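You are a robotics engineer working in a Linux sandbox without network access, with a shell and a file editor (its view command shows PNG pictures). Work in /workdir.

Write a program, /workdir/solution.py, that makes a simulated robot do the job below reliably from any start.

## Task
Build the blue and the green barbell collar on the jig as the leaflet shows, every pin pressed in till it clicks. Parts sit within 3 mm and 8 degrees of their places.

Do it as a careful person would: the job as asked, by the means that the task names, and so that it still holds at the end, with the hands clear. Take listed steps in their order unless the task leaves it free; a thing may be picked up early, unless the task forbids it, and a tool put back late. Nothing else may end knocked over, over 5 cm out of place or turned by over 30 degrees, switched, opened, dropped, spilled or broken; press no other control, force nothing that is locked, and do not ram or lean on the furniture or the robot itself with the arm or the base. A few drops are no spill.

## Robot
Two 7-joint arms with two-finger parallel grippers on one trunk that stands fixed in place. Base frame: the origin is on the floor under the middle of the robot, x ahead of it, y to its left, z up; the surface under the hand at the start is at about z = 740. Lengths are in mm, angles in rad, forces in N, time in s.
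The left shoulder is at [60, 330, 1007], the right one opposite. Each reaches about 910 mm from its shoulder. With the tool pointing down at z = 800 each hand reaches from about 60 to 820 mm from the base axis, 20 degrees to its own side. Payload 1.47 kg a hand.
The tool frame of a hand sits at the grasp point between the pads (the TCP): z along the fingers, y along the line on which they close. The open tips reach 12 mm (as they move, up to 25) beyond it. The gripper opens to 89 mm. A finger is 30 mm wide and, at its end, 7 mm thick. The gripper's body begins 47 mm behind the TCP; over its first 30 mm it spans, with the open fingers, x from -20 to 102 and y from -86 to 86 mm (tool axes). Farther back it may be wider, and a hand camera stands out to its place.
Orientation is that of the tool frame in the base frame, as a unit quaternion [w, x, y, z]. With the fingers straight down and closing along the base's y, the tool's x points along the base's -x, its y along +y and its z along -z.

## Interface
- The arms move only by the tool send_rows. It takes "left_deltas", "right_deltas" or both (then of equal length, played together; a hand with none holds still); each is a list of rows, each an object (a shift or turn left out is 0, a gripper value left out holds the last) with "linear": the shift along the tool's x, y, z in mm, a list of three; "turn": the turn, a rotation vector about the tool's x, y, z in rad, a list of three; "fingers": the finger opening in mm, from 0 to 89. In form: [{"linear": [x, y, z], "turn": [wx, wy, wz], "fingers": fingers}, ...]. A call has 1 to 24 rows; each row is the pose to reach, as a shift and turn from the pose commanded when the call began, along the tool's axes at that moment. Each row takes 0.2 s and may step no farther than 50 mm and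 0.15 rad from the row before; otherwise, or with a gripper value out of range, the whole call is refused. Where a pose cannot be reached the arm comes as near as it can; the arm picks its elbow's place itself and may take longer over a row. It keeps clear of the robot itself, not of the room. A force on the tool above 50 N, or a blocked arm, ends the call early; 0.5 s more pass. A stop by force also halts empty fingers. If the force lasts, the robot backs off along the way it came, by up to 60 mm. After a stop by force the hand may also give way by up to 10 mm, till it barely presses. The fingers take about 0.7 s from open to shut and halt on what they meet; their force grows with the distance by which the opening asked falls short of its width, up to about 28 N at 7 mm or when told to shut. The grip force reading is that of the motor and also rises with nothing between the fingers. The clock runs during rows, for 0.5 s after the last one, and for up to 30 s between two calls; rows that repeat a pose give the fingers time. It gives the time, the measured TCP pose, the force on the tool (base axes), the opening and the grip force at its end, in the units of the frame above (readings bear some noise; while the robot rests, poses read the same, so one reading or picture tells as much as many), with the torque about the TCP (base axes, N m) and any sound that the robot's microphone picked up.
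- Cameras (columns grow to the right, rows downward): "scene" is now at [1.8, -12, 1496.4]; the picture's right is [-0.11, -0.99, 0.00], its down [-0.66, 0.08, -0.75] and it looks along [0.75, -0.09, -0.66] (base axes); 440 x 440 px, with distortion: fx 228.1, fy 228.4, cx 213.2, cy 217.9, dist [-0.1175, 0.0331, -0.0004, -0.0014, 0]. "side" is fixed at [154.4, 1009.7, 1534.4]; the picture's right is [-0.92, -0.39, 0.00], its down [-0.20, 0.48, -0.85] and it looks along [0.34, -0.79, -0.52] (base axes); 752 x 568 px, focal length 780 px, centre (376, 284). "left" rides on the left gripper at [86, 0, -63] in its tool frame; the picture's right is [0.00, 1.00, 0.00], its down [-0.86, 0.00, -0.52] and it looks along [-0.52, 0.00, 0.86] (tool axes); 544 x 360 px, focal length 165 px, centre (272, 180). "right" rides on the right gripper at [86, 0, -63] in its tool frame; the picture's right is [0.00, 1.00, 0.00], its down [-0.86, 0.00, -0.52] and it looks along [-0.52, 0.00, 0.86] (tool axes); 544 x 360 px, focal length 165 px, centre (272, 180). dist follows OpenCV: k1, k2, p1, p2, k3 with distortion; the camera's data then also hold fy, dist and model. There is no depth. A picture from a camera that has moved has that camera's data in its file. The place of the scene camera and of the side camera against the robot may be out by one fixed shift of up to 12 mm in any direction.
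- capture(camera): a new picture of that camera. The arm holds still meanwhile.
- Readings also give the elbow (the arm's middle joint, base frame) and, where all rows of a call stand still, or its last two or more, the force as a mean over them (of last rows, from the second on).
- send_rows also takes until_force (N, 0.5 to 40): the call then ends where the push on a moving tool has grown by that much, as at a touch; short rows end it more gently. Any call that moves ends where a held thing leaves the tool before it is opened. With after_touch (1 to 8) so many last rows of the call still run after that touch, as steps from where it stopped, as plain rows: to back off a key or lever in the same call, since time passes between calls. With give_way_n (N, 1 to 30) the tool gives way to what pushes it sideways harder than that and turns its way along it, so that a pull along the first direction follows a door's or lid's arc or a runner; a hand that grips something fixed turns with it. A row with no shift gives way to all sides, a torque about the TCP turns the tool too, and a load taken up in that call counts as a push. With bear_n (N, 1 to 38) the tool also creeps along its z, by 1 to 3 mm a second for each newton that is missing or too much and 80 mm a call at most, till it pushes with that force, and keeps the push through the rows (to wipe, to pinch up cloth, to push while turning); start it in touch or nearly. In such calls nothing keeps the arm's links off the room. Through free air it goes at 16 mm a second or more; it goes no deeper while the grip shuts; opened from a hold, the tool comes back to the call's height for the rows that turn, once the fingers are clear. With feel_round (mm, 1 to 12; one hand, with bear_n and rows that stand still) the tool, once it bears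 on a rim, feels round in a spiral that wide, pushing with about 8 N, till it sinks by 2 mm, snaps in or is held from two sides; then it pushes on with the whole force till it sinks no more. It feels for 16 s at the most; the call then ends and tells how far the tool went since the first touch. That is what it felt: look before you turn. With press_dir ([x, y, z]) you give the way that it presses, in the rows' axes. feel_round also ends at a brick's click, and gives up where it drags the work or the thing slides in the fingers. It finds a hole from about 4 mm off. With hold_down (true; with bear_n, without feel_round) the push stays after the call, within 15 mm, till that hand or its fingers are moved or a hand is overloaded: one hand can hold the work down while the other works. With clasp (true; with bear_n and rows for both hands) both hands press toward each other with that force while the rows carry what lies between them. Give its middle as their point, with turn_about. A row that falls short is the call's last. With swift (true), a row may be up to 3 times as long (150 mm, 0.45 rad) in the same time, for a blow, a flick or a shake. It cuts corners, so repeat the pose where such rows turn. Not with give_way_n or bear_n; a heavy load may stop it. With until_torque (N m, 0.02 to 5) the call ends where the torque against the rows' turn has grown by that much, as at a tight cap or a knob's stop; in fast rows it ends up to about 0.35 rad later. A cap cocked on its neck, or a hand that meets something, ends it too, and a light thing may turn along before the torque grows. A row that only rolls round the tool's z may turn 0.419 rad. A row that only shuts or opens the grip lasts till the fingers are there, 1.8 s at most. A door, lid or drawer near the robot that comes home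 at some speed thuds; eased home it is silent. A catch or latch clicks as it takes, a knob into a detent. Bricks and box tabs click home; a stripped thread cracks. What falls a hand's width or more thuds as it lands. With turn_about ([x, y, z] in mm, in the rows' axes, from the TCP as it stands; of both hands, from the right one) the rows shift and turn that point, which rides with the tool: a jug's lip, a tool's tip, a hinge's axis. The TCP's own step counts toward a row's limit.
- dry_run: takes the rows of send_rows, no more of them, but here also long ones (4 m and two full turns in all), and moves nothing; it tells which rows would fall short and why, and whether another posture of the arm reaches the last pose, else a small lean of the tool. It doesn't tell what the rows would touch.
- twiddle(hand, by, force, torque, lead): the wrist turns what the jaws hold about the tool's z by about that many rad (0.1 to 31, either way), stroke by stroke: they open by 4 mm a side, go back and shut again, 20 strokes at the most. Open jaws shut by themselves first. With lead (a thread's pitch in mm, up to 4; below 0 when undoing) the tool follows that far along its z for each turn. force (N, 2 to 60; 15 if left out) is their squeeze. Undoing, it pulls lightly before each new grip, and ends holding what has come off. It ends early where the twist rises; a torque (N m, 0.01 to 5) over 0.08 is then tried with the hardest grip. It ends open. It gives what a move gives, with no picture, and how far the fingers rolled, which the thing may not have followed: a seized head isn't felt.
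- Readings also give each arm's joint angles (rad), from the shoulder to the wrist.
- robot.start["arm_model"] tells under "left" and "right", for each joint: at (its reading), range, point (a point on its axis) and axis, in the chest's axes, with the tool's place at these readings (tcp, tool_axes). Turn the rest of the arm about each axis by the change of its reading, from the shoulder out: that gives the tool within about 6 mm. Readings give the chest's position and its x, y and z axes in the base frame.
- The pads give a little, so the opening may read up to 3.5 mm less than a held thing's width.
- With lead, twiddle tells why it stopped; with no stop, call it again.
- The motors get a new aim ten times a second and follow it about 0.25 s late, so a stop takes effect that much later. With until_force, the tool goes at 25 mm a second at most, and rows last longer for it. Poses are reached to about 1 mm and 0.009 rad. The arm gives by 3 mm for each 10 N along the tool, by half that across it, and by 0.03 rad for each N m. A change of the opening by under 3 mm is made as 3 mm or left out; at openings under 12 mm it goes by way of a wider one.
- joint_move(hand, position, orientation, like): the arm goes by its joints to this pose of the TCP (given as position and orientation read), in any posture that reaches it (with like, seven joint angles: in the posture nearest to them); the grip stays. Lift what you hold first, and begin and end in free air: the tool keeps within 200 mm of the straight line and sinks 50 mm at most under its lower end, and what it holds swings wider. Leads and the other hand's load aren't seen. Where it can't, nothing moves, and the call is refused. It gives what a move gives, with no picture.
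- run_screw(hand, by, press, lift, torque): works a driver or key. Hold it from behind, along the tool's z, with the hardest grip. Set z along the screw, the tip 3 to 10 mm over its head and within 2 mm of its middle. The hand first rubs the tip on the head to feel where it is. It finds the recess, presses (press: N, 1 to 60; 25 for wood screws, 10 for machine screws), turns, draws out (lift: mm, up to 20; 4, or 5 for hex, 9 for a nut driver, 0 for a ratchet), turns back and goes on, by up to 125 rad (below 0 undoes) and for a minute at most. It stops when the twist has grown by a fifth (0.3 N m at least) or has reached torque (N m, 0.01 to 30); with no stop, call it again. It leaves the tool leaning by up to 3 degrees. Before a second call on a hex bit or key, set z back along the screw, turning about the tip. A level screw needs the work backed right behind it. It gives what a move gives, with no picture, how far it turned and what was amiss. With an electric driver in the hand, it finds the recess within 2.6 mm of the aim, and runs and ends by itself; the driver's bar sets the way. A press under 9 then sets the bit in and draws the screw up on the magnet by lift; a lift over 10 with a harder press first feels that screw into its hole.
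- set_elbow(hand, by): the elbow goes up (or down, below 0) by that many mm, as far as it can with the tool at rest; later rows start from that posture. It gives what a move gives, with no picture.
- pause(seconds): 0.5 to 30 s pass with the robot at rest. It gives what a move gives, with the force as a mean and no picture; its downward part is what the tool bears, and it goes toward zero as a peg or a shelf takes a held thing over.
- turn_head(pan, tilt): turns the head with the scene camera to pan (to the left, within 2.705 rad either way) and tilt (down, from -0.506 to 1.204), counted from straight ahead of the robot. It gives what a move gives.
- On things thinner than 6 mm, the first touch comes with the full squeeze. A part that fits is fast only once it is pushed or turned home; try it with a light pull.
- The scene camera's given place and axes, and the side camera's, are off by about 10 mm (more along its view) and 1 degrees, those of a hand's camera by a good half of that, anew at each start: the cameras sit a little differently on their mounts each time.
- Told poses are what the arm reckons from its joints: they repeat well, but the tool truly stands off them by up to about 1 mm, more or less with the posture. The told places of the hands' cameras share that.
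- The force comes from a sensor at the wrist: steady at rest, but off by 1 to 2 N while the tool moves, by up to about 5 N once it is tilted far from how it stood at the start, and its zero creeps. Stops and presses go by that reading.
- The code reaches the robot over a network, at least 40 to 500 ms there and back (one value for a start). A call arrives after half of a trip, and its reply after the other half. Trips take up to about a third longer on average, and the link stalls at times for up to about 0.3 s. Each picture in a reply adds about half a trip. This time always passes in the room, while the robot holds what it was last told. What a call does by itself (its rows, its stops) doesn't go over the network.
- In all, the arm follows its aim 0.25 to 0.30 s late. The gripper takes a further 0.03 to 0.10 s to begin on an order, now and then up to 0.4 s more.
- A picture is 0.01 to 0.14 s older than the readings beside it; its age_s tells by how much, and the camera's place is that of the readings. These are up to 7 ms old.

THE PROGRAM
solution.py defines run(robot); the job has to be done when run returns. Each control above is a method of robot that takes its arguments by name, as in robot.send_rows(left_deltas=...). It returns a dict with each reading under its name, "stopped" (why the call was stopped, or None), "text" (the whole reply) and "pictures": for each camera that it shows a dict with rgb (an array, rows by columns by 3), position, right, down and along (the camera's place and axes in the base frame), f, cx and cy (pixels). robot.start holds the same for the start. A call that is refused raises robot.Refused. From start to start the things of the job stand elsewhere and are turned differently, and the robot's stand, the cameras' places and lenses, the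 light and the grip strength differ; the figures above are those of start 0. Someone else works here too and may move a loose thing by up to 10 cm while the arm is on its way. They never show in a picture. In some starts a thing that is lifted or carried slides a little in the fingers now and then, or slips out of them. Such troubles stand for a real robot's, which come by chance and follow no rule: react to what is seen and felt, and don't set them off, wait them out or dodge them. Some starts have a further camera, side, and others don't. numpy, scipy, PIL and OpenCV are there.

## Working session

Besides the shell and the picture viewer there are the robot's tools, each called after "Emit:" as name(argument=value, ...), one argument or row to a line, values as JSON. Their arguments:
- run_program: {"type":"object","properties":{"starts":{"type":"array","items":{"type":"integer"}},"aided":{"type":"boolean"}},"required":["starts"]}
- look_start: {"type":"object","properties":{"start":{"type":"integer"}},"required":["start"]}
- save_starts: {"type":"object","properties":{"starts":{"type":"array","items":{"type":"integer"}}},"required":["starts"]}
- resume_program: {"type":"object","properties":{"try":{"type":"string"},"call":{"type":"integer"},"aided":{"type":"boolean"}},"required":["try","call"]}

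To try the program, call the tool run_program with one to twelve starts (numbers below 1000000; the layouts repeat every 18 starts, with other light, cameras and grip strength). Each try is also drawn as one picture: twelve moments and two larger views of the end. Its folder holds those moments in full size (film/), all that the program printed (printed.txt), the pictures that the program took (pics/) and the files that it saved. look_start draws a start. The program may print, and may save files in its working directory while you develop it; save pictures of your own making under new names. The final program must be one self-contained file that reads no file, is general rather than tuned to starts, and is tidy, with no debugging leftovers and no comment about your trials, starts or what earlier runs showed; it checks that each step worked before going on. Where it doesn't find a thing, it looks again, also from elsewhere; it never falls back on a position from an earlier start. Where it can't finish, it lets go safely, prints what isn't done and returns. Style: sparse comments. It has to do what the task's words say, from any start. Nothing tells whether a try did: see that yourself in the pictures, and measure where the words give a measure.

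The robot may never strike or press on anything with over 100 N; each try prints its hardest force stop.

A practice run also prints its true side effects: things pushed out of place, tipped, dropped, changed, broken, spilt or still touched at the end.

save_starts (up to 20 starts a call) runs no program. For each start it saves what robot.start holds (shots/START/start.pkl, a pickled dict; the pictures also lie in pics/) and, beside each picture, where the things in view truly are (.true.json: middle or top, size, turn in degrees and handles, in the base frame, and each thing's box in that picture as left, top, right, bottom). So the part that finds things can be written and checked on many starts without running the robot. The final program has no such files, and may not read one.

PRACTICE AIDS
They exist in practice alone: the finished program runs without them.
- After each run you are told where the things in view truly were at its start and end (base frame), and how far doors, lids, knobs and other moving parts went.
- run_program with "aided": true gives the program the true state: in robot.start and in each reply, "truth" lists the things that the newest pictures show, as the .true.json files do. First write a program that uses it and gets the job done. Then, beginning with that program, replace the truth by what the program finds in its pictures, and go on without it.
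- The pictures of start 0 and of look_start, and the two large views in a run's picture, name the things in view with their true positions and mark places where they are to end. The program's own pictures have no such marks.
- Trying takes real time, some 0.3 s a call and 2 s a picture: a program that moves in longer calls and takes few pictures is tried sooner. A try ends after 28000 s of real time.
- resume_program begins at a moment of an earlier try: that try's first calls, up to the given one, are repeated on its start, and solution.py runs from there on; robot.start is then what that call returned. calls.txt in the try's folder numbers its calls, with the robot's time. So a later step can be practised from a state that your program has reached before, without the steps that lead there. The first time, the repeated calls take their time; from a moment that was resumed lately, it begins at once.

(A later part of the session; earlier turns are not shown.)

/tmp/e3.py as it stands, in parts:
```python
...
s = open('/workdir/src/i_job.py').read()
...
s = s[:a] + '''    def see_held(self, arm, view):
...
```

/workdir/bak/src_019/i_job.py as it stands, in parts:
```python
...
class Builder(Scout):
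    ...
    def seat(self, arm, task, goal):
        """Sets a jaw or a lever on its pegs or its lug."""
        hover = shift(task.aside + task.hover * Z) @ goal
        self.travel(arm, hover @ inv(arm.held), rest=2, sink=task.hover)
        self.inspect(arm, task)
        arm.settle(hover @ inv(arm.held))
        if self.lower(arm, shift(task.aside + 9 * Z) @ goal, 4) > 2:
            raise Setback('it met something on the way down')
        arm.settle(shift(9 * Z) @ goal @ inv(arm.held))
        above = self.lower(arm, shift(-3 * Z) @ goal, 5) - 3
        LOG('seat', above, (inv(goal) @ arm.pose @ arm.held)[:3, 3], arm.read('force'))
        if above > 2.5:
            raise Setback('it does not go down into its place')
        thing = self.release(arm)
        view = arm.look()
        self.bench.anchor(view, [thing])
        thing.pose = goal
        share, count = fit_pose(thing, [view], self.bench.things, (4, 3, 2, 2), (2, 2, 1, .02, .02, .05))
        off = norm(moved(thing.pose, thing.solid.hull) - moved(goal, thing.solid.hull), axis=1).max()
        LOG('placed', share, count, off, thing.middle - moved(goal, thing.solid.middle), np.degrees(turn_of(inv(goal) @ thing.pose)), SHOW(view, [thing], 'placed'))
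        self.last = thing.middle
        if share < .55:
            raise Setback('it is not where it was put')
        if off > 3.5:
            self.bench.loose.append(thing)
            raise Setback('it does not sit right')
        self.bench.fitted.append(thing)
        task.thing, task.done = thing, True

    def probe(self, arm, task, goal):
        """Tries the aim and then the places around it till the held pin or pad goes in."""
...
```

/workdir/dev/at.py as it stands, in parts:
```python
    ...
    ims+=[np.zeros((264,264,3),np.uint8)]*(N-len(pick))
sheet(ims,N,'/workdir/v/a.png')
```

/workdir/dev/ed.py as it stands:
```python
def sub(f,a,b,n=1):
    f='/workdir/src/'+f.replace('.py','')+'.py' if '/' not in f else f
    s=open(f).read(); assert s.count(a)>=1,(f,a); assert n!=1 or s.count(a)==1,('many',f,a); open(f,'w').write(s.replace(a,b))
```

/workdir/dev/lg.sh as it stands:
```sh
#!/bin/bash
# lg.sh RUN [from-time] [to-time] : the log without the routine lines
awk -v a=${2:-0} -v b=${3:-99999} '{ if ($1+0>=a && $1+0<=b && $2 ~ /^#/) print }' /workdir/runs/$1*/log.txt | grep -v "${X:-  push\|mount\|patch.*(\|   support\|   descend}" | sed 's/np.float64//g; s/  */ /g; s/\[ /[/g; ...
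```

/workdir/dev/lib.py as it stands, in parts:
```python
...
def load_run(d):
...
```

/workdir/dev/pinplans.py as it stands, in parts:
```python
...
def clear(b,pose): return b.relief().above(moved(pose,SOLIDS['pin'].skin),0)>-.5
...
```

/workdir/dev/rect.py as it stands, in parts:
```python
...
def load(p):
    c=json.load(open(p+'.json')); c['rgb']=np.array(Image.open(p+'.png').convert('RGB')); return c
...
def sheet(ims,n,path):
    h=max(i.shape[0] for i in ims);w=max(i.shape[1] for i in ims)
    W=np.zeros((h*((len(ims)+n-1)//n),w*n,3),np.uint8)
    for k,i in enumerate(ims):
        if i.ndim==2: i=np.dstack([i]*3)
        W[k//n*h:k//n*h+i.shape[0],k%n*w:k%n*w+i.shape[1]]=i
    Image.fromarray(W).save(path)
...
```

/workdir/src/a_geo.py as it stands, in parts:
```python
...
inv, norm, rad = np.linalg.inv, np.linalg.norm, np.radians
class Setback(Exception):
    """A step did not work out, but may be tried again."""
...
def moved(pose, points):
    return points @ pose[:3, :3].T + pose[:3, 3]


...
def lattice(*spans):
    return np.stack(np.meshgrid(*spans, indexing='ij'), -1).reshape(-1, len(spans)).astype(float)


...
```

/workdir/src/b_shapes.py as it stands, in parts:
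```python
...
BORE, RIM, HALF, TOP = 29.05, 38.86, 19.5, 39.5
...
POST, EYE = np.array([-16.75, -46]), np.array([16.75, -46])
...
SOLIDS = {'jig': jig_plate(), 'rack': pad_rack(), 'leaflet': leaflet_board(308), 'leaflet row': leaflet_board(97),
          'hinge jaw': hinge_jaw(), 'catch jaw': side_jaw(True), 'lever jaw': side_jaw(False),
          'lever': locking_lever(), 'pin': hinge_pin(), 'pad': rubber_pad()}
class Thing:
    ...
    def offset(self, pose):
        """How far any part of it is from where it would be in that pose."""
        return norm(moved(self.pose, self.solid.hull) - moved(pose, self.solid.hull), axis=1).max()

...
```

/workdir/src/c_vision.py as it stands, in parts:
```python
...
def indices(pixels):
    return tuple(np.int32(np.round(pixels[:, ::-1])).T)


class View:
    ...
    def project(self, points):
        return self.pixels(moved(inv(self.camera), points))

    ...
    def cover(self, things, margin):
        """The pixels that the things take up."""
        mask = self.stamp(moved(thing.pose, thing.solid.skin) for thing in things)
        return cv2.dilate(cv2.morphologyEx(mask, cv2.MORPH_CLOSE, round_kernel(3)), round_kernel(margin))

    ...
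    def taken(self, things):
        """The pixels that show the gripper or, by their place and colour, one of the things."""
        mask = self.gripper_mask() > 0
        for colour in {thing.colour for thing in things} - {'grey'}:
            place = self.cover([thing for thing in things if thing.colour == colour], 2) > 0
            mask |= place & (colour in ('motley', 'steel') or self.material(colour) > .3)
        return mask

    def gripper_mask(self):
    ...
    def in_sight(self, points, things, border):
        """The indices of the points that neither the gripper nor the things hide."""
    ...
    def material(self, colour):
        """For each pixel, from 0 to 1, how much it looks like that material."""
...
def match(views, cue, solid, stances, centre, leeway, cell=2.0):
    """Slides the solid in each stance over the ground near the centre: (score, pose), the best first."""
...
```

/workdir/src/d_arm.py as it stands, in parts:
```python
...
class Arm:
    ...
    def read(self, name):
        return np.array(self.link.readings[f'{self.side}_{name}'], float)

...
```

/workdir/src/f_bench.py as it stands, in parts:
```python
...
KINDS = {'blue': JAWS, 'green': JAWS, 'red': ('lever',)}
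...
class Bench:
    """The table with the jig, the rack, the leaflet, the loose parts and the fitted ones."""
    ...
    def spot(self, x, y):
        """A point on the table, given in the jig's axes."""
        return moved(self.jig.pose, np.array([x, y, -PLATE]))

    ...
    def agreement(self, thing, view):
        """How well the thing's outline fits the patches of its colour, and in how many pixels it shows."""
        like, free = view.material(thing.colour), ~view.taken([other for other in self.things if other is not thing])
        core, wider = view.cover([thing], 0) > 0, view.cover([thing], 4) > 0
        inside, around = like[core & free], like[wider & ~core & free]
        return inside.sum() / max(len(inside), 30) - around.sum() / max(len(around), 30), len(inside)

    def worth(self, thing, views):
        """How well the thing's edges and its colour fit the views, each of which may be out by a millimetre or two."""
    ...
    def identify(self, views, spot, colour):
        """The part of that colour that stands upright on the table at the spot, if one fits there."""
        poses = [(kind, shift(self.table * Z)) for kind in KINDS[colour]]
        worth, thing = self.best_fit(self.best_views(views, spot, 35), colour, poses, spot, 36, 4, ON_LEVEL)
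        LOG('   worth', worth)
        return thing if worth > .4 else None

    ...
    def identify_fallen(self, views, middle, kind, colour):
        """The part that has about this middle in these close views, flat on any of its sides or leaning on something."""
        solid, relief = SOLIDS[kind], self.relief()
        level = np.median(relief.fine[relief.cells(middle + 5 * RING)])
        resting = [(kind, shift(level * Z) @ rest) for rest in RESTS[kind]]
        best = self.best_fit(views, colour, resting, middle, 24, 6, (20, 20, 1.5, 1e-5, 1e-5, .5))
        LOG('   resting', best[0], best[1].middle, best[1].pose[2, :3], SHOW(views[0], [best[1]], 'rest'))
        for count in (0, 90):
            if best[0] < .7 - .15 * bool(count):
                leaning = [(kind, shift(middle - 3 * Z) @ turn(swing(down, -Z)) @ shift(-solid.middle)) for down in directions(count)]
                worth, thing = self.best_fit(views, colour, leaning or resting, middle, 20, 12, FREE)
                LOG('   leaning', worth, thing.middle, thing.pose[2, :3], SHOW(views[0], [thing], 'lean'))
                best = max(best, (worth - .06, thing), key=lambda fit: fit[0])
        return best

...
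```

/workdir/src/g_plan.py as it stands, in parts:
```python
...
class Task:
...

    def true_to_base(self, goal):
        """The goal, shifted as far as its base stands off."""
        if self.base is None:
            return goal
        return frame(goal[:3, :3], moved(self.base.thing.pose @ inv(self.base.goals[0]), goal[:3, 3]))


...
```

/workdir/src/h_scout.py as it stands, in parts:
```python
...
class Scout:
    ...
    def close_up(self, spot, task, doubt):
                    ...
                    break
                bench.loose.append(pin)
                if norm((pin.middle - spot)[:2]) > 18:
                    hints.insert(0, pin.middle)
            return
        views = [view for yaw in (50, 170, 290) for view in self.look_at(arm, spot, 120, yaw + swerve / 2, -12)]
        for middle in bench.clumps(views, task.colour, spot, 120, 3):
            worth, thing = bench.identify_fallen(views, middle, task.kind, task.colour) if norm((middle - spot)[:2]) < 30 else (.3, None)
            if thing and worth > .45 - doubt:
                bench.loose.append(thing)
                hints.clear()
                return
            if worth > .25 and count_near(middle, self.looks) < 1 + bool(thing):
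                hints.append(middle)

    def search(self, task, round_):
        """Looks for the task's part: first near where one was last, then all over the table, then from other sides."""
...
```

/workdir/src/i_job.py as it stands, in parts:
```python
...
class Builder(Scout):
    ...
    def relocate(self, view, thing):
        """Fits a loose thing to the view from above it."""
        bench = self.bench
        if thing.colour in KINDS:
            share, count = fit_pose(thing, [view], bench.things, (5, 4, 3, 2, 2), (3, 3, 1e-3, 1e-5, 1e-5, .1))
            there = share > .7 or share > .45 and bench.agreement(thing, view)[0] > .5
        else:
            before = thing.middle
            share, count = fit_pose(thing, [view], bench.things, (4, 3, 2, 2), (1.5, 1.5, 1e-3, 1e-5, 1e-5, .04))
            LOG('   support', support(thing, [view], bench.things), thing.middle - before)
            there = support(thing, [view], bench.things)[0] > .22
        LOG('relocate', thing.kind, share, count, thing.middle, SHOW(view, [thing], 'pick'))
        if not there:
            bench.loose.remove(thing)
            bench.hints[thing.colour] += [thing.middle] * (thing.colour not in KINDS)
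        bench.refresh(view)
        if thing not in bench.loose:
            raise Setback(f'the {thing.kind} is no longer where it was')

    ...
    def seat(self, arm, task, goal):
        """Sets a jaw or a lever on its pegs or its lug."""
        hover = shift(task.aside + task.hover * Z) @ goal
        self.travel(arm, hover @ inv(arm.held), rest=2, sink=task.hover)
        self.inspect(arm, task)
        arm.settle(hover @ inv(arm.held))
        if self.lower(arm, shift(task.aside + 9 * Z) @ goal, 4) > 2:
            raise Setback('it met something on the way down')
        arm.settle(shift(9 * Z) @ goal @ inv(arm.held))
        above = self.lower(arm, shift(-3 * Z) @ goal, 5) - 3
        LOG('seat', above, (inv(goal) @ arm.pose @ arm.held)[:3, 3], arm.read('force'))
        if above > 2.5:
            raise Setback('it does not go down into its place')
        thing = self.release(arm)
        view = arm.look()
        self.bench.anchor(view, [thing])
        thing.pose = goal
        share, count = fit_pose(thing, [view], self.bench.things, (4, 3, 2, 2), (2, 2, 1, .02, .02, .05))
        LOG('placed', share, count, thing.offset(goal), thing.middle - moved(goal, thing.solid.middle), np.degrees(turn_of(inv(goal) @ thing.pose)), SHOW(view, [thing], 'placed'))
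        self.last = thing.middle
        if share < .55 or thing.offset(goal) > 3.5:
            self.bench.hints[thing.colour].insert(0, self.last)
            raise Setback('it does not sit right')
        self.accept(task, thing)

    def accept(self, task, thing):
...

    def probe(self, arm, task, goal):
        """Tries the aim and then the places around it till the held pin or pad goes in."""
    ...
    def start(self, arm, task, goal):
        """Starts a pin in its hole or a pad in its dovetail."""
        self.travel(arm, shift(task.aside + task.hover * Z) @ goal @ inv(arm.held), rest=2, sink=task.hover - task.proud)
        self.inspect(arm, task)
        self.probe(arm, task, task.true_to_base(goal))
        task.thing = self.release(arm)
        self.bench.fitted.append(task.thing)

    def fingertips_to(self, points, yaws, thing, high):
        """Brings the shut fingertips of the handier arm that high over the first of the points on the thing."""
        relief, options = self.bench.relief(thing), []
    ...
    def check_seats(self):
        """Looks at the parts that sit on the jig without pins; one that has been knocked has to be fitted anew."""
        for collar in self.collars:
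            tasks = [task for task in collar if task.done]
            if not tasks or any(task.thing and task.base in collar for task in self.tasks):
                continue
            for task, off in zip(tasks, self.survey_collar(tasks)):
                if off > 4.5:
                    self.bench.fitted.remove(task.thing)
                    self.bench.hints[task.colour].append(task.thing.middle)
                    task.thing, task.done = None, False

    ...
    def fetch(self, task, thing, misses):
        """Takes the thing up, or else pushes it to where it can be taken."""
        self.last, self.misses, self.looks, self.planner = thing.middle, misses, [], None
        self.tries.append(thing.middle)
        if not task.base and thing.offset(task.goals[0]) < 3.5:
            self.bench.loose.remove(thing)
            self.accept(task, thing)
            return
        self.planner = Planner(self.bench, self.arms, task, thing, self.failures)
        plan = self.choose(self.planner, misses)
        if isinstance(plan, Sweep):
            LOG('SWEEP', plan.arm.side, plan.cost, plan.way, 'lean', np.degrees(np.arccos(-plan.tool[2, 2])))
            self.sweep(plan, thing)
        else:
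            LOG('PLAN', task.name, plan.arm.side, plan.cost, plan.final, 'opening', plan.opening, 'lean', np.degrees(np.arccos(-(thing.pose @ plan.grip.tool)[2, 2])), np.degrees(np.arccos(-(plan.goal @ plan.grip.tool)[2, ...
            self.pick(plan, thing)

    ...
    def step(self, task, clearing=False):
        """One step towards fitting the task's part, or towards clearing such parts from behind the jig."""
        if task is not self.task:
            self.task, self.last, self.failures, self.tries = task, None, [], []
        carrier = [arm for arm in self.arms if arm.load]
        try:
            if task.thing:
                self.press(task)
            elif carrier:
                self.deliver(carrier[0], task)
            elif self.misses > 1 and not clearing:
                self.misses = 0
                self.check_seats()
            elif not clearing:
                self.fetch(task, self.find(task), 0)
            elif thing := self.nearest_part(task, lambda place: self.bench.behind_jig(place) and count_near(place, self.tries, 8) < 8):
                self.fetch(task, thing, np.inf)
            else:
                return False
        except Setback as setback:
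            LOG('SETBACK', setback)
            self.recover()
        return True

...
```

```bash
cd /workdir && cat > dev/ff.py <<'E'
exec(open('/workdir/dev/lib.py').read())
import re
def ag(g):
    def agreement(self, thing, view):
        like, free = view.material(thing.colour), ~view.taken([other for other in self.things if other is not thing])
        core, near, wider = (view.cover([thing], m) > 0 for m in (0, g, 4 + g))
        inside, around = like[core & free], like[wider & ~near & free]
        return inside.sum() / max(len(inside), 30) - around.sum() / max(len(around), 30), len(inside)
    return agreement
for d in sorted(glob.glob('/workdir/runs/'+sys.argv[1]+'*')):
    if not os.path.exists(d+'/shots.pkl'): continue
    b,V,out=load_run(d); S=out['shows']; states=pickle.load(open(d+'/states.pkl','rb')); seen=[]
    for l in open(d+'/log.txt'):
        m=re.search(r' TASK (-?\d+)',l)
        if m:
            st=pickle.loads(states[int(m[1])]); b.loose=[Thing(*t) for t in st['loose'] if t[0] not in('pin',)]; b.fitted=[Thing(*t) for t,_ in st['tasks'] if t]
        m=re.match(r'.*#\d+ +(resting|leaning) (\S+) .* S(\d+)',l)
        if not m or int(m[3])>=len(S): continue
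        n,_,T,_=S[int(m[3])]; th=Thing(*T[0])
        if th.kind=='pad': continue
        if sum(th.offset(p)<3 for p in seen)>0: continue
        seen.append(th.pose); views=[V[k] for k in range(n,n+3)]
        b.loose=[t for t in b.loose if t.kind!=th.kind or t.colour!=th.colour]
        w=[]
        for g in (0,1,2):
            Bench.agreement=ag(g); w.append(b.worth(th,views))
        print(d[-11:],'S'+m[3],m[1][:4],th.kind,np.array(w),flush=True)
        V.clear()
E
(python dev/ff.py 02[12] > /tmp/a1.txt & python dev/ff.py 02[345] > /tmp/a2.txt; wait); cat /tmp/a1.txt /tmp/a2.txt | sed 's/\[ */[ /' | sort -t'[' -k2 -n | tail -45
```

```text
022_start22 S44 rest lever jaw [ 0.76 0.88 0.91]
022_start22 S48 rest lever jaw [ 0.76 0.84 0.85]
022_start29 S111 rest lever jaw [ 0.76 0.83 0.84]
022_start29 S42 rest lever jaw [ 0.76 0.83 0.85]
022_start29 S55 rest lever jaw [ 0.76 0.83 0.85]
022_start29 S87 rest lever jaw [ 0.76 0.83 0.85]
025_start21 S7 rest hinge jaw [ 0.76 0.85 0.87]
022_start14 S108 rest lever jaw [ 0.77 0.86 0.89]
022_start14 S123 rest lever jaw [ 0.77 0.86 0.89]
022_start14 S18 rest catch jaw [ 0.77 0.87 0.9 ]
022_start14 S53 rest lever jaw [ 0.77 0.85 0.87]
022_start14 S65 rest lever jaw [ 0.77 0.86 0.88]
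022_start14 S77 rest lever jaw [ 0.77 0.86 0.88]
022_start14 S90 rest lever jaw [ 0.77 0.84 0.86]
022_start22 S52 rest lever jaw [ 0.77 0.88 0.92]
022_start22 S56 rest lever jaw [ 0.77 0.89 0.93]
022_start22 S61 rest lever jaw [ 0.77 0.87 0.88]
022_start22 S70 rest lever jaw [ 0.77 0.88 0.92]
022_start22 S88 rest lever jaw [ 0.77 0.89 0.94]
022_start29 S37 rest lever jaw [ 0.77 0.84 0.85]
022_start29 S52 rest lever jaw [ 0.77 0.84 0.86]
022_start29 S65 rest lever jaw [ 0.77 0.85 0.87]
022_start14 S112 rest lever jaw [ 0.78 0.87 0.9 ]
022_start14 S69 rest lever jaw [ 0.78 0.87 0.89]
022_start22 S27 rest lever jaw [ 0.78 0.88 0.9 ]
022_start22 S96 rest lever jaw [ 0.78 0.89 0.93]
022_start29 S28 rest catch jaw [ 0.78 0.83 0.85]
022_start29 S46 rest lever jaw [ 0.78 0.84 0.85]
024_start22 S0 rest lever jaw [ 0.78 0.89 0.93]
022_start14 S131 rest lever jaw [ 0.79 0.88 0.91]
022_start14 S57 rest lever jaw [ 0.79 0.88 0.9 ]
022_start14 S82 rest lever jaw [ 0.79 0.88 0.9 ]
022_start14 S94 rest lever jaw [ 0.79 0.9  0.92]
022_start14 S99 rest lever jaw [ 0.79 0.88 0.9 ]
022_start22 S83 rest lever jaw [ 0.79 0.89 0.93]
022_start29 S90 rest lever jaw [ 0.79 0.87 0.88]
022_start29 S94 rest lever jaw [ 0.79 0.85 0.86]
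022_start14 S137 rest lever jaw [ 0.8  0.89 0.91]
022_start14 S61 rest lever jaw [ 0.8  0.89 0.91]
022_start22 S22 rest lever jaw [ 0.8  0.88 0.9 ]
022_start29 S108 rest lever jaw [ 0.8  0.86 0.88]
022_start29 S49 rest lever jaw [ 0.8  0.87 0.89]
022_start29 S58 rest lever jaw [ 0.8  0.87 0.88]
022_start29 S75 rest lever jaw [ 0.8  0.86 0.88]
022_start29 S97 rest lever jaw [ 0.82 0.89 0.9 ]
```

```bash
cd /workdir && cat /tmp/a1.txt /tmp/a2.txt | sed 's/\[ */[ /' | sort -t'[' -k2 -n | awk -F'[' '{split($2,a," "); if (a[3]+0>0.12 && a[1]+0<0.66) print}'; cat /tmp/a1.txt /tmp/a2.txt | wc -l
```

```text
022_start15 S75 lean lever [ 0.1  0.12 0.13]
025_start24 S68 rest lever [ 0.11 0.17 0.22]
021_start15 S11 lean catch jaw [ 0.14 0.16 0.17]
022_start29 S15 rest catch jaw [ 0.16 0.21 0.24]
025_start21 S5 lean hinge jaw [ 0.16 0.16 0.16]
025_start21 S6 lean hinge jaw [ 0.18 0.19 0.21]
025_start21 S4 rest hinge jaw [ 0.19 0.21 0.22]
022_start14 S28 rest lever jaw [ 0.2  0.23 0.26]
022_start14 S31 rest lever jaw [ 0.2  0.24 0.27]
022_start14 S39 rest lever jaw [ 0.25 0.3  0.34]
025_start24 S25 rest lever [ 0.4  0.53 0.63]
025_start24 S69 lean lever [ 0.42 0.56 0.66]
022_start15 S73 lean lever [ 0.45 0.59 0.68]
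022_start14 S29 lean lever jaw [ 0.6  0.72 0.78]
021_start16 S29 rest lever [ 0.65 0.79 0.85]
134
```

```bash
cd /workdir && grep -h "SETBACK" runs/02[0-5]_*/log.txt runs/01[6-9]_*/log.txt | sed 's/.*SETBACK //' | cut -c1-60 | sort | uniq -c | sort -rn | head -20; for f in runs/02[01]_*/log.txt runs/01[6-9]_*/log.txt; do awk '/TASK/{t=$4} /   base/&&(t==8||t==11){print}' $f; done | sed 's/.*base//' | tr -d '[]' | awk '{a=$6*0.01745; ex=$1+a*35*1; printf "%.1f ", sqrt(ex*ex+($2+a*9)^2)}' | tr ' ' '\n' | sort -n | tr '\n' ' '
```

```text
     66 the fingers met something on the way down
     39 it does not go down into its place
     39 injected
     34 it met something on the way down
     33 no grip reaches its part
     26 no arm reaches there
     25 it does not go home
      8 the hand met something
      7 the lever is no longer where it was
      5 stopped in row 2 (right hand): the held thing left the tool;
      4 the lever jaw is no longer where it was
      4 stopped in row 2 (left hand): the held thing left the tool; 
      4 it does not find its way in
      3 the fingers did not get the pin
      3 the catch jaw is no longer where it was
      3 stopped in row 1 (left hand): the held thing left the tool; 
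      2 the hinge jaw is no longer where it was
      2 the fingers did not get the lever jaw
      2 the fingers did not get the hinge jaw
      2 stopped in row 7 (left hand): the held thing left the tool; 
176.0 182.0 187.0 193.0 196.0 198.0 199.0 203.0 206.0 208.0 210.0 210.1 212.0 213.0 216.1 218.0 218.0 218.0 223.0 224.1 229.1 230.0 232.0 232.0 234.1 234.2 235.0 236.0 238.0 238.0 238.0 252.0 252.0 269.0 270.1 273.0 276.1 277.0 278.0 279.0 287.0 287.0 289.0 289.0 290.0 296.0 302.0 305.0 314.0 314.0 315.0 315.0 
```

```bash
cd /workdir && W=130 X='  push\|mount\|patch\|support\|descend\|worth\|relocate\|deliver\|grip ' dev/lg.sh 025_start31 600 1100 | head -40
```

```text
 606 #452 seat -0.47 [-0.5 0.5 -0.5] [-1.5 -0.7 4.1]
 610 #456 placed 0.88 325 1.56 [-0.4 -0.2 0.6] [-0.9 0.9 0.9] S26
 610 #456 TASK 19 pad of the green lever jaw real 530 rss 352
 621 #461 dry 7 [-0.4 -0.5 -0.3 2.4 -0.2 1.3 -2.2] left hand would fall short: row 5, 6, 7 (row 5: the arm would meet the other ar
 621 #463 PLAN pad of the green lever jaw right 3.73 True opening 24 lean 18.0 18.0
 657 #492 DROP 0.66 [102.5 -69.5 108.5] [([122.9, -100.7, -5.7]), ([122.9, -100.7, -5.7])]
 678 #505 TASK 17 pad of the green hinge jaw real 575 rss 352
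 678 #507 PLAN pad of the green hinge jaw right 2.63 True opening 24 lean 10.0 10.0
 720 #540 DROP 0.58 [66.1 -63.5 108.3] [([77.8, -58.8, 21.3]), ([77.8, -58.8, 21.3])]
 741 #553 TASK 14 pad of the blue hinge jaw real 614 rss 352
 750 #559 PLAN pad of the blue hinge jaw left 0.0 True opening 24 lean 0.0 0.0
 796 #592 DROP 0.65 [-68.7 -46.6 107.8] [([-69.2, -46. , 59.3]), ([-69.2, -46. , 59.3])]
 818 #605 TASK 16 pad of the blue lever jaw real 672 rss 352
 827 #611 PLAN pad of the blue lever jaw left 0.4 True opening 24 lean 0.0 0.0
 876 #647 DROP 0.57 [-34.5 -88.2 107.4] [([-33.2, -69.9, 4.3]), ([-33.2, -69.9, 4.3])]
 898 #660 TASK 15 pad of the blue catch jaw real 739 rss 352
 907 #666 PLAN pad of the blue catch jaw left 0.0 True opening 24 lean 0.0 0.0
 944 #698 DROP 0.17 [-110.8 -158. 107.7] [([-101. , -227. , -5.7]), ([13.8, -41.9, 4.3]), ([70.8, -61.8, 20.3]), ([-101. , -227. ,
 968 #713 TASK 18 pad of the green catch jaw real 790 rss 352
 976 #718 PLAN pad of the green catch jaw left 0.97 True opening 24 lean 0.0 0.0
1018 #753 DROP 0.03 [25. -182.5 108.2] [([-5. , -219.9, -5.7]), ([-5. , -219.9, -5.7])]
1047 #769 END real 898.04 rss 352
```

```bash
cd /workdir && grep -c "it does not go home" runs/0[12]*/log.txt | grep -v ":0"; cat > /tmp/t2.py <<'E'
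import glob,re,numpy as np
o=[]
for f in sorted(glob.glob('/workdir/runs/0[12]*/log.txt')):
    t=None
    for l in open(f):
        m=re.search(r'TASK (-?\d+)',l)
        if m: t=int(m[1])
        if t in (8,11) and '   base' in l:
            a=[float(x) for x in re.findall(r'-?\d+\.?\d*',l.split('base')[1])]
            if len(a)==6:
                r=np.radians(a[5]); e=np.array(a[:2])+r*np.array([35,-9]); o.append((round(float(np.linalg.norm(e)),1),f[14:26]))
o.sort(); print(len(o),[x[0] for x in o[::8]],o[-8:])
E
python /tmp/t2.py
```

```text
runs/017_start3/log.txt:25
0 [] []
```

```bash
cd /workdir && grep -h "   base" runs/021_start1*/log.txt | head -3; grep -h TASK runs/021_start16/log.txt | sed -n 9,12p; grep -m3 -B12 "it does not go home" runs/017_start3/log.txt | grep -v "  push" | cut -c1-150 | head -20
```

```text
 837 #556    base (np.float64(0.8130434782608695), 230) [ 0.2 -0.2 -0.1] [ 0.3  0.9 -0.1]
1160 #775    base (np.float64(0.8432203389830508), 236) [-0.3 -0.3  0.2] [-0.1 -0.2  0.8]
1334 #888    base (np.float64(0.8146551724137931), 232) [ 0.2 -0.   0.4] [0.4 0.3 0.6]
 775 #524 TASK 7 lever of the green collar real 523 rss 348
 929 #645 TASK 8 pin of the blue lever real 616 rss 348
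1035 #720 TASK 9 pin of the blue catch jaw real 689 rss 348
1180 #821 TASK 10 pin of the blue lever jaw real 803 rss 348
 959 #610    > right hand out of reach, approached as far as the arm can: row 1 (row 1: joint 5, 7 at its end (1 is at the shoulder); short by 0.0 mm 
 960 #611    > right hand out of reach, approached as far as the arm can: row 1 (row 1: joint 5, 7 at its end (1 is at the shoulder); short by 1.0 mm 
 962 #612    > right hand out of reach, approached as far as the arm can: row 1 (row 1: joint 5, 7 at its end (1 is at the shoulder); short by 1.0 mm 
 962 #613    > right hand out of reach, approached as far as the arm can: row 1 (row 1: joint 5, 7 at its end (1 is at the shoulder); short by 1.0 mm 
 965 #614    > right hand out of reach, approached as far as the arm can: row 6 (row 6: joint 5, 7 at its end (1 is at the shoulder); short by 5.0 mm 
 965 #614 probe [0. 0.] 26.42 [-0.5  4.1 26.4] [-1.   0.6 -0.4]
 970 #618 started (np.float64(0.4747030586004257), 20) S35
 970 #619    dry 5 [-0.3  0.5  0.9  2.1 -3.   0.2 -3. ] right hand would fall short: row 3, 4, 5 (row 3: the arm is stretched; short by 4.0 mm and 0.1
 972 #620    > right hand out of reach, approached as far as the arm can: row 2 (row 2: joint 5, 7 at its end (1 is at the shoulder); short by 13.0 mm
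 987 #628 touch [-0.   0.1 -2.8]
 991 #632 pressed -4.98 0 S36
 991 #632 SETBACK it does not go home
1000 #639 touch [ 0.1  0.6 -2.6]
1004 #643 pressed -4.28 0 S37
1004 #643 SETBACK it does not go home
1011 #650 touch [ 0.1  0.3 -2.1]
1015 #654 pressed -3.9 0 S38
1015 #654 SETBACK it does not go home
```

```bash
cd /workdir && sed -i "s/l.split('base')\[1\]/'['+l.split('[',1)[1]/" /tmp/t2.py && python /tmp/t2.py;  for f in runs/02[01]_*/log.txt runs/01[89]_*/log.txt; do awk '/TASK/{t=$0} /touch \[|pressed/&&(t~/lever real/)&&t~/pin of/{printf "%s ", $0; if ($0~/pressed/) print ""}' $f; done | sed 's/ [0-9]* *#[0-9]*//g' | cut -c1-70 | awk 'NR%4==0' | head -20
```

```text
66 [0.1, 0.3, 0.3, 0.5, 0.5, 0.6, 0.9, 1.1, 1.4] [(1.2, '022_start25/'), (1.2, '022_start9/l'), (1.3, '019_start7/l'), (1.3, '021_start16/'), (1.3, '021_start9/l'), (1.4, '019_start5/l'), (1.4, '021_start6/l'), (1.5, '021_start9/l')]
1069 touch [-0.1  0.  20.5] pressed -0.07 1 
1448 touch [-0.8 -0.3 21.3] pressed 1.71 1 
1497 touch [ 0.1 -0.4 18.9] pressed 0.78 1 
1188 touch [-0.2  0.8 14.4] pressed 1.58 1 
1518 touch [ 0.4  0.2 19.6] pressed -0.12 1 
1298 touch [-0.  -0.2 16.8] pressed 0.68 1 
1771 touch [ 1.   0.5 17.5] pressed 0.63 1 
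1318 touch [-0.1 -0.4 18.2] pressed 0.74 1 
1619 touch [ 0.2  0.3 20.1] pressed 0.12 1 
```

```bash
cd /workdir && cat > /tmp/e1.py <<'E'
exec(open('/workdir/dev/ed.py').read())
sub('f_bench','''        core, wider = view.cover([thing], 0) > 0, view.cover([thing], 4) > 0
        inside, around = like[core & free], like[wider & ~core & free]
''','''        core, blurred, wider = (view.cover([thing], margin) > 0 for margin in (0, 2, 6))
        inside, around = like[core & free], like[wider & ~blurred & free]
''')
sub('f_bench','return thing if worth > .4 else None','return thing if worth > .45 else None')
sub('f_bench','if best[0] < .7 - .15 * bool(count):','if best[0] < .75 - .15 * bool(count):')
sub('h_scout','if thing and worth > .45 - doubt:','if thing and worth > .5 - doubt:')
sub('g_plan','''    def true_to_base(self, goal):''','''    def is_met_by(self, thing, slack=0):
        """Whether the jaw or the lever sits in its place. A lever may be a little open, but its eye has to be true."""
        if self.kind != 'lever':
            return thing.offset(self.goals[0]) < 3.5 + slack
        eye = np.r_[EYE, HALF]
        return thing.offset(self.goals[0]) < 7 + slack and norm(moved(thing.pose, eye) - moved(self.goals[0], eye)) < 2.3 + slack

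    def true_to_base(self, goal):''')
sub('i_job','''        if share < .55 or thing.offset(goal) > 3.5:
            self.bench.hints[thing.colour].insert(0, self.last)
            raise Setback('it does not sit right')
        self.accept(task, thing)
''','''        if share < .55:
            self.bench.hints[thing.colour].insert(0, self.last)
        elif task.is_met_by(thing):
            self.accept(task, thing)
        else:
            self.bench.loose.append(thing)
        if not task.done:
            raise Setback('it does not sit right')
''')
sub('i_job',"if not task.base and thing.offset(task.goals[0]) < 3.5:","if not task.base and task.is_met_by(thing):")
sub('i_job',"                if off > 4.5:","                if off == np.inf or not task.is_met_by(task.thing, 1):")
sub('i_job',"            bench.hints[thing.colour] += [thing.middle] * (thing.colour not in KINDS)","            bench.hints[thing.colour].append(thing.middle)")
sub('i_job','''                self.misses = 0
                self.check_seats()
''','''                self.misses = 0
                self.check_seats()
                self.bench.hints[task.colour].append(moved(task.goals[0], SOLIDS[task.kind].middle))
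''')
sub('i_job','''        self.probe(arm, task, task.true_to_base(goal))
        task.thing''','''        try:
            self.probe(arm, task, task.true_to_base(goal))
        except Setback:
            if arm.holds:  # what slips from the fingers here may well have dropped into its place
                raise
        task.thing''')
E
python /tmp/e1.py; cat > dev/padset.py <<'E'
exec(open('/workdir/dev/lib.py').read())
SHOW=lambda *a:''
def cases(sel=''):
    for d in sorted(glob.glob('/workdir/runs/025_start*')):
        if not os.path.exists(d+'/pads.pkl') or sel and d[-2:] not in sel.split(','): continue
        b,V,out=load_run(d); D=pickle.load(open(d+'/pads.pkl','rb'))
        for k,c in enumerate(D):
            b.loose=[Thing(*t) for t in c['loose']]; b.fitted=[Thing(*t) for t in c['fitted']]; V.clear()
            c['name']='%s.%d'%(d[-2:],k); c['c']=np.array(c['truth']['centre'],float); c['D']=D[:k]
            yield b,V,c
E
cat > /tmp/t3.py <<'E'
exec(open('/workdir/dev/padset.py').read())
ims=[]
for b,V,c in cases():
    t=c['truth']; print(c['name'],moved(inv(b.jig.pose),c['c']).round(),{k:v for k,v in t.items() if k not in('name','centre','box')})
    v=V[c['near'][0]]; p=v.project(c['c']).astype(int); im=cv2.getRectSubPix(np.uint8((v.image*1.6).clip(0,255)),(100,100),tuple(map(float,p))); im=cv2.resize(im,(160,160),interpolation=cv2.INTER_CUBIC); cv2.putText(im,c['name'],(2,12),0,.45,(255,0,255),1); ims.append(im)
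sheet(ims,10,'/workdir/v/a.png')
E
python /tmp/t3.py | cut -c1-140 | head -8
```

```text
18.0 [  70. -159.   26.] {'size': [8.0, 20.0, 40.0], 'yaw': -2.0, 'tilt': 0, 'foot_top_z': [756.0, 796.0]}
18.1 [-115.  -55.    4.] {'size': [8.0, 20.0, 40.0], 'yaw': 21.0, 'tilt': 90, 'foot_top_z': [750.0, 758.0]}
18.2 [ 48. -73.   5.] {'size': [8.0, 20.0, 40.0], 'yaw': 0.0, 'tilt': 81, 'foot_top_z': [747.0, 764.0]}
18.3 [ -48. -174.   19.] {'size': [8.0, 20.0, 40.0], 'yaw': 13.0, 'tilt': 79, 'foot_top_z': [756.0, 782.0]}
18.4 [ -44. -172.   10.] {'size': [8.0, 20.0, 40.0], 'yaw': 0.0, 'tilt': 90, 'foot_top_z': [756.0, 764.0]}
19.0 [-178. -170.   -6.] {'size': [8.0, 20.0, 40.0], 'yaw': -37.0, 'tilt': 90, 'foot_top_z': [740.0, 748.0]}
19.1 [ -32. -168.   10.] {'size': [8.0, 20.0, 40.0], 'yaw': 80.0, 'tilt': 90, 'foot_top_z': [756.0, 764.0]}
19.2 [ 100. -198.   10.] {'size': [8.0, 20.0, 40.0], 'yaw': -175.0, 'tilt': 90, 'foot_top_z': [756.0, 764.0]}
```

View /workdir/v/a.png

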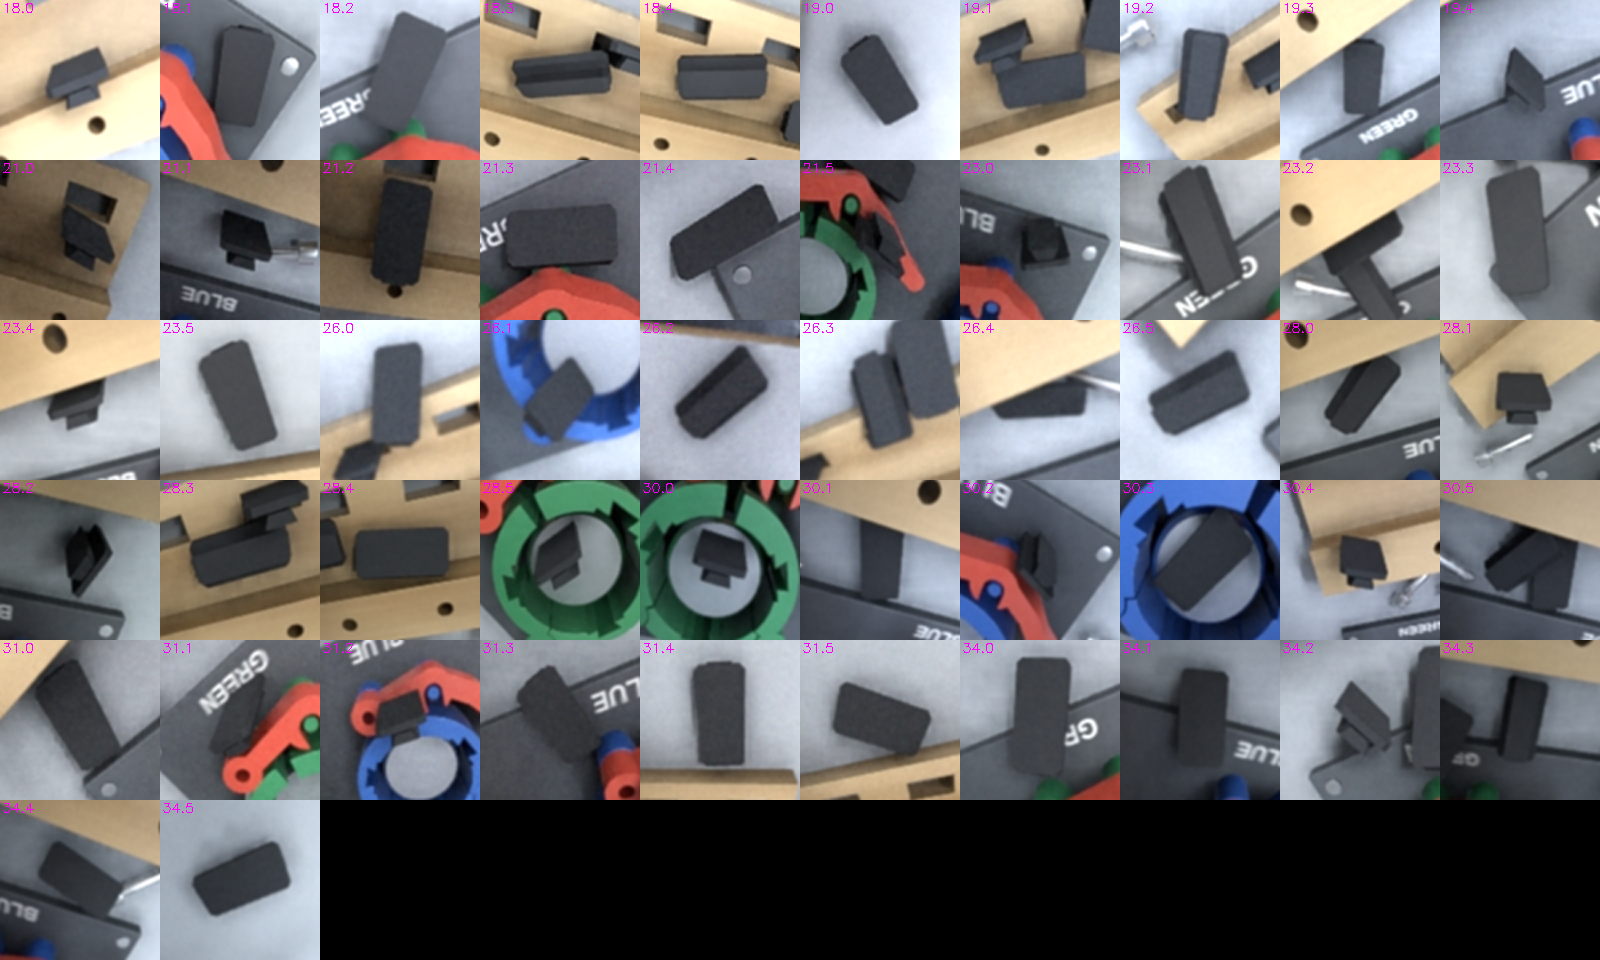

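```bash
cd /workdir && cat > /tmp/t3.py <<'E'
exec(open('/workdir/dev/padset.py').read())
LOG=lambda *a:0
def dark(v):
    pixels = v.image[v.gripper_mask() == 0][::7]; light = pixels.mean(1)
    grey = pixels[(np.ptp(pixels, axis=1) < .4 * light) & (light >= np.percentile(light, 60))]
    white = np.median(grey if len(grey) > 100 else pixels, 0) + 1
    return (v.image/white).max(2)
for b,V,c in cases():
    o=[]
    for n in c['near']+c['far']:
        v=V[n]; p=v.project(c['c']); br=dark(v)
        ok=len(v.in_sight(c['c'][None]+5*Z,b.things,3))
        pl=moved(b.jig.pose,lattice(range(-130,131,10),range(-70,56,10),[0])); q=v.project(pl[v.in_sight(pl,b.things,3)]); tb=b.spot(0,0)+lattice(range(-200,201,10),range(-200,56,10),[1]); q2=v.project(tb[v.in_sight(tb,b.things,3)])
        o.append('%.2f/%.2f/%.2f'%(br[indices(p[None])][0],np.median(br[indices(q)]) if len(q) else 0,np.percentile(br[indices(q2)],10) if len(q2) else 0) if ok else '-')
    if c['name'][-1] in '03': print(c['name'],*o)
E
python /tmp/t3.py
```

```text
18.0 0.37/0.47/0.72 0.22/0.53/0.76 0.12/0.51/0.56 0.22/0.45/0.70 0.18/0.56/0.80 0.06/0.52/0.68
18.3 0.27/0.33/0.56 0.22/0.32/0.52 0.27/0.47/0.54 0.19/0.39/0.63 0.22/0.41/0.38 0.28/0.44/0.52
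19.0 0.24/0.41/0.63 0.25/0.00/0.00 0.30/0.40/0.47 0.34/0.36/0.54 0.34/0.38/0.51 0.38/0.41/0.45
19.3 0.33/0.47/0.69 0.37/0.56/0.61 0.25/0.49/0.34 0.30/0.45/0.70 0.34/0.58/0.59 0.33/0.50/0.59
21.0 0.18/0.30/0.39 0.15/0.00/0.00 0.20/0.42/0.49 0.21/0.34/0.50 0.13/0.45/0.39 0.32/0.36/0.46
21.3 0.36/0.49/0.68 1.11/0.64/0.64 0.24/0.51/0.61 0.32/0.45/0.67 1.04/0.54/0.73 0.32/0.47/0.58
23.0 0.16/0.24/0.30 0.16/0.41/0.36 0.21/0.34/0.35 0.15/0.25/0.42 0.27/0.30/0.37 0.31/0.32/0.34
23.3 0.34/0.47/0.59 0.37/0.57/0.40 0.27/0.46/0.28 0.34/0.46/0.59 0.36/0.56/0.52 0.34/0.45/0.45
26.0 0.33/0.43/0.68 0.42/0.60/0.82 0.20/0.54/0.61 0.30/0.42/0.65 0.33/0.55/0.67 0.36/0.47/0.63
26.3 0.34/0.46/0.70 0.39/0.00/0.80 0.22/0.56/0.69 0.32/0.42/0.72 0.40/0.56/0.80 0.36/0.49/0.73
28.0 0.27/0.34/0.57 0.35/0.41/0.42 0.26/0.28/0.17 0.22/0.32/0.54 0.21/0.34/0.47 0.26/0.32/0.31
28.3 0.28/0.37/0.37 0.34/0.46/0.63 0.16/0.40/0.16 0.27/0.38/0.56 0.32/0.50/0.56 0.30/0.43/0.45
30.0 0.21/0.48/0.57 0.18/0.50/0.59 0.24/0.53/0.66 0.18/0.47/0.61 0.14/0.49/0.62 0.13/0.48/0.63
30.3 0.28/0.38/0.54 0.22/0.39/0.27 0.24/0.33/0.48 0.25/0.43/0.57 0.20/0.33/0.45 0.23/0.31/0.40
31.0 0.30/0.49/0.76 0.34/0.65/0.62 0.26/0.48/0.55 0.30/0.49/0.73 0.31/0.56/0.60 0.30/0.48/0.57
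31.3 0.26/0.35/0.46 0.31/0.38/0.35 0.14/0.24/0.32 0.27/0.35/0.57 0.26/0.36/0.48 0.27/0.40/0.50
34.0 0.33/0.48/0.64 0.36/0.49/0.67 0.17/0.55/0.50 0.29/0.45/0.65 0.34/0.59/0.74 0.30/0.46/0.59
34.3 0.25/0.35/0.29 0.30/0.57/0.21 0.39/0.50/0.35 0.25/0.38/0.47 0.29/0.48/0.45 0.32/0.46/0.46
```

```bash
cd /workdir && cat > /tmp/t3.py <<'E'
exec(open('/workdir/dev/padset.py').read())
LOG=lambda *a:0
def bright(v):
    pixels = v.image[v.gripper_mask() == 0][::7]; light = pixels.mean(1)
    grey = pixels[(np.ptp(pixels, axis=1) < .4 * light) & (light >= np.percentile(light, 60))]
    white = np.median(grey if len(grey) > 100 else pixels, 0) + 1
    return (v.image/white).max(2)
def dark(b,v):
    plain=1-sum(v.material(c) for c in ('red','green','blue','wood')).clip(0,1); br=bright(v)
    jig=v.cover([b.jig],1)>0; plate=jig&(plain>.5)&(br<.7)&(v.gripper_mask()==0)
    chk=np.indices(br.shape).sum(0)%2*255
    level=cv2.medianBlur(np.uint8(np.where(plate,br*300,chk)),81)/300
    return plain*((.52-br)/.1).clip(0,1)*np.where(jig,((.95-br/(level+.01))/.13).clip(0,1),1)
ims=[]
for b,V,c in cases():
    if c['name'] not in '18.1 18.2 19.4 21.3 21.4 23.0 23.1 23.3 30.2 31.1 31.3 34.0 34.1 34.3 26.4 28.2 21.0 23.2'.split(): continue
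    for n in c['near'][:2]+c['far'][:1]:
        v=V[n]; p=v.project(c['c']); im=np.uint8((v.image*1.5).clip(0,255)); im[...,0]=255*dark(b,v)
        im=cv2.getRectSubPix(im,(176,176),tuple(map(float,p))); cv2.putText(im,c['name'],(2,12),0,.45,(255,255,0),1); cv2.circle(im,(88,88),2,(255,255,0),-1); ims.append(im)
sheet(ims,9,'/workdir/v/a.png')
E
python /tmp/t3.py
```

```text
(no output)
```

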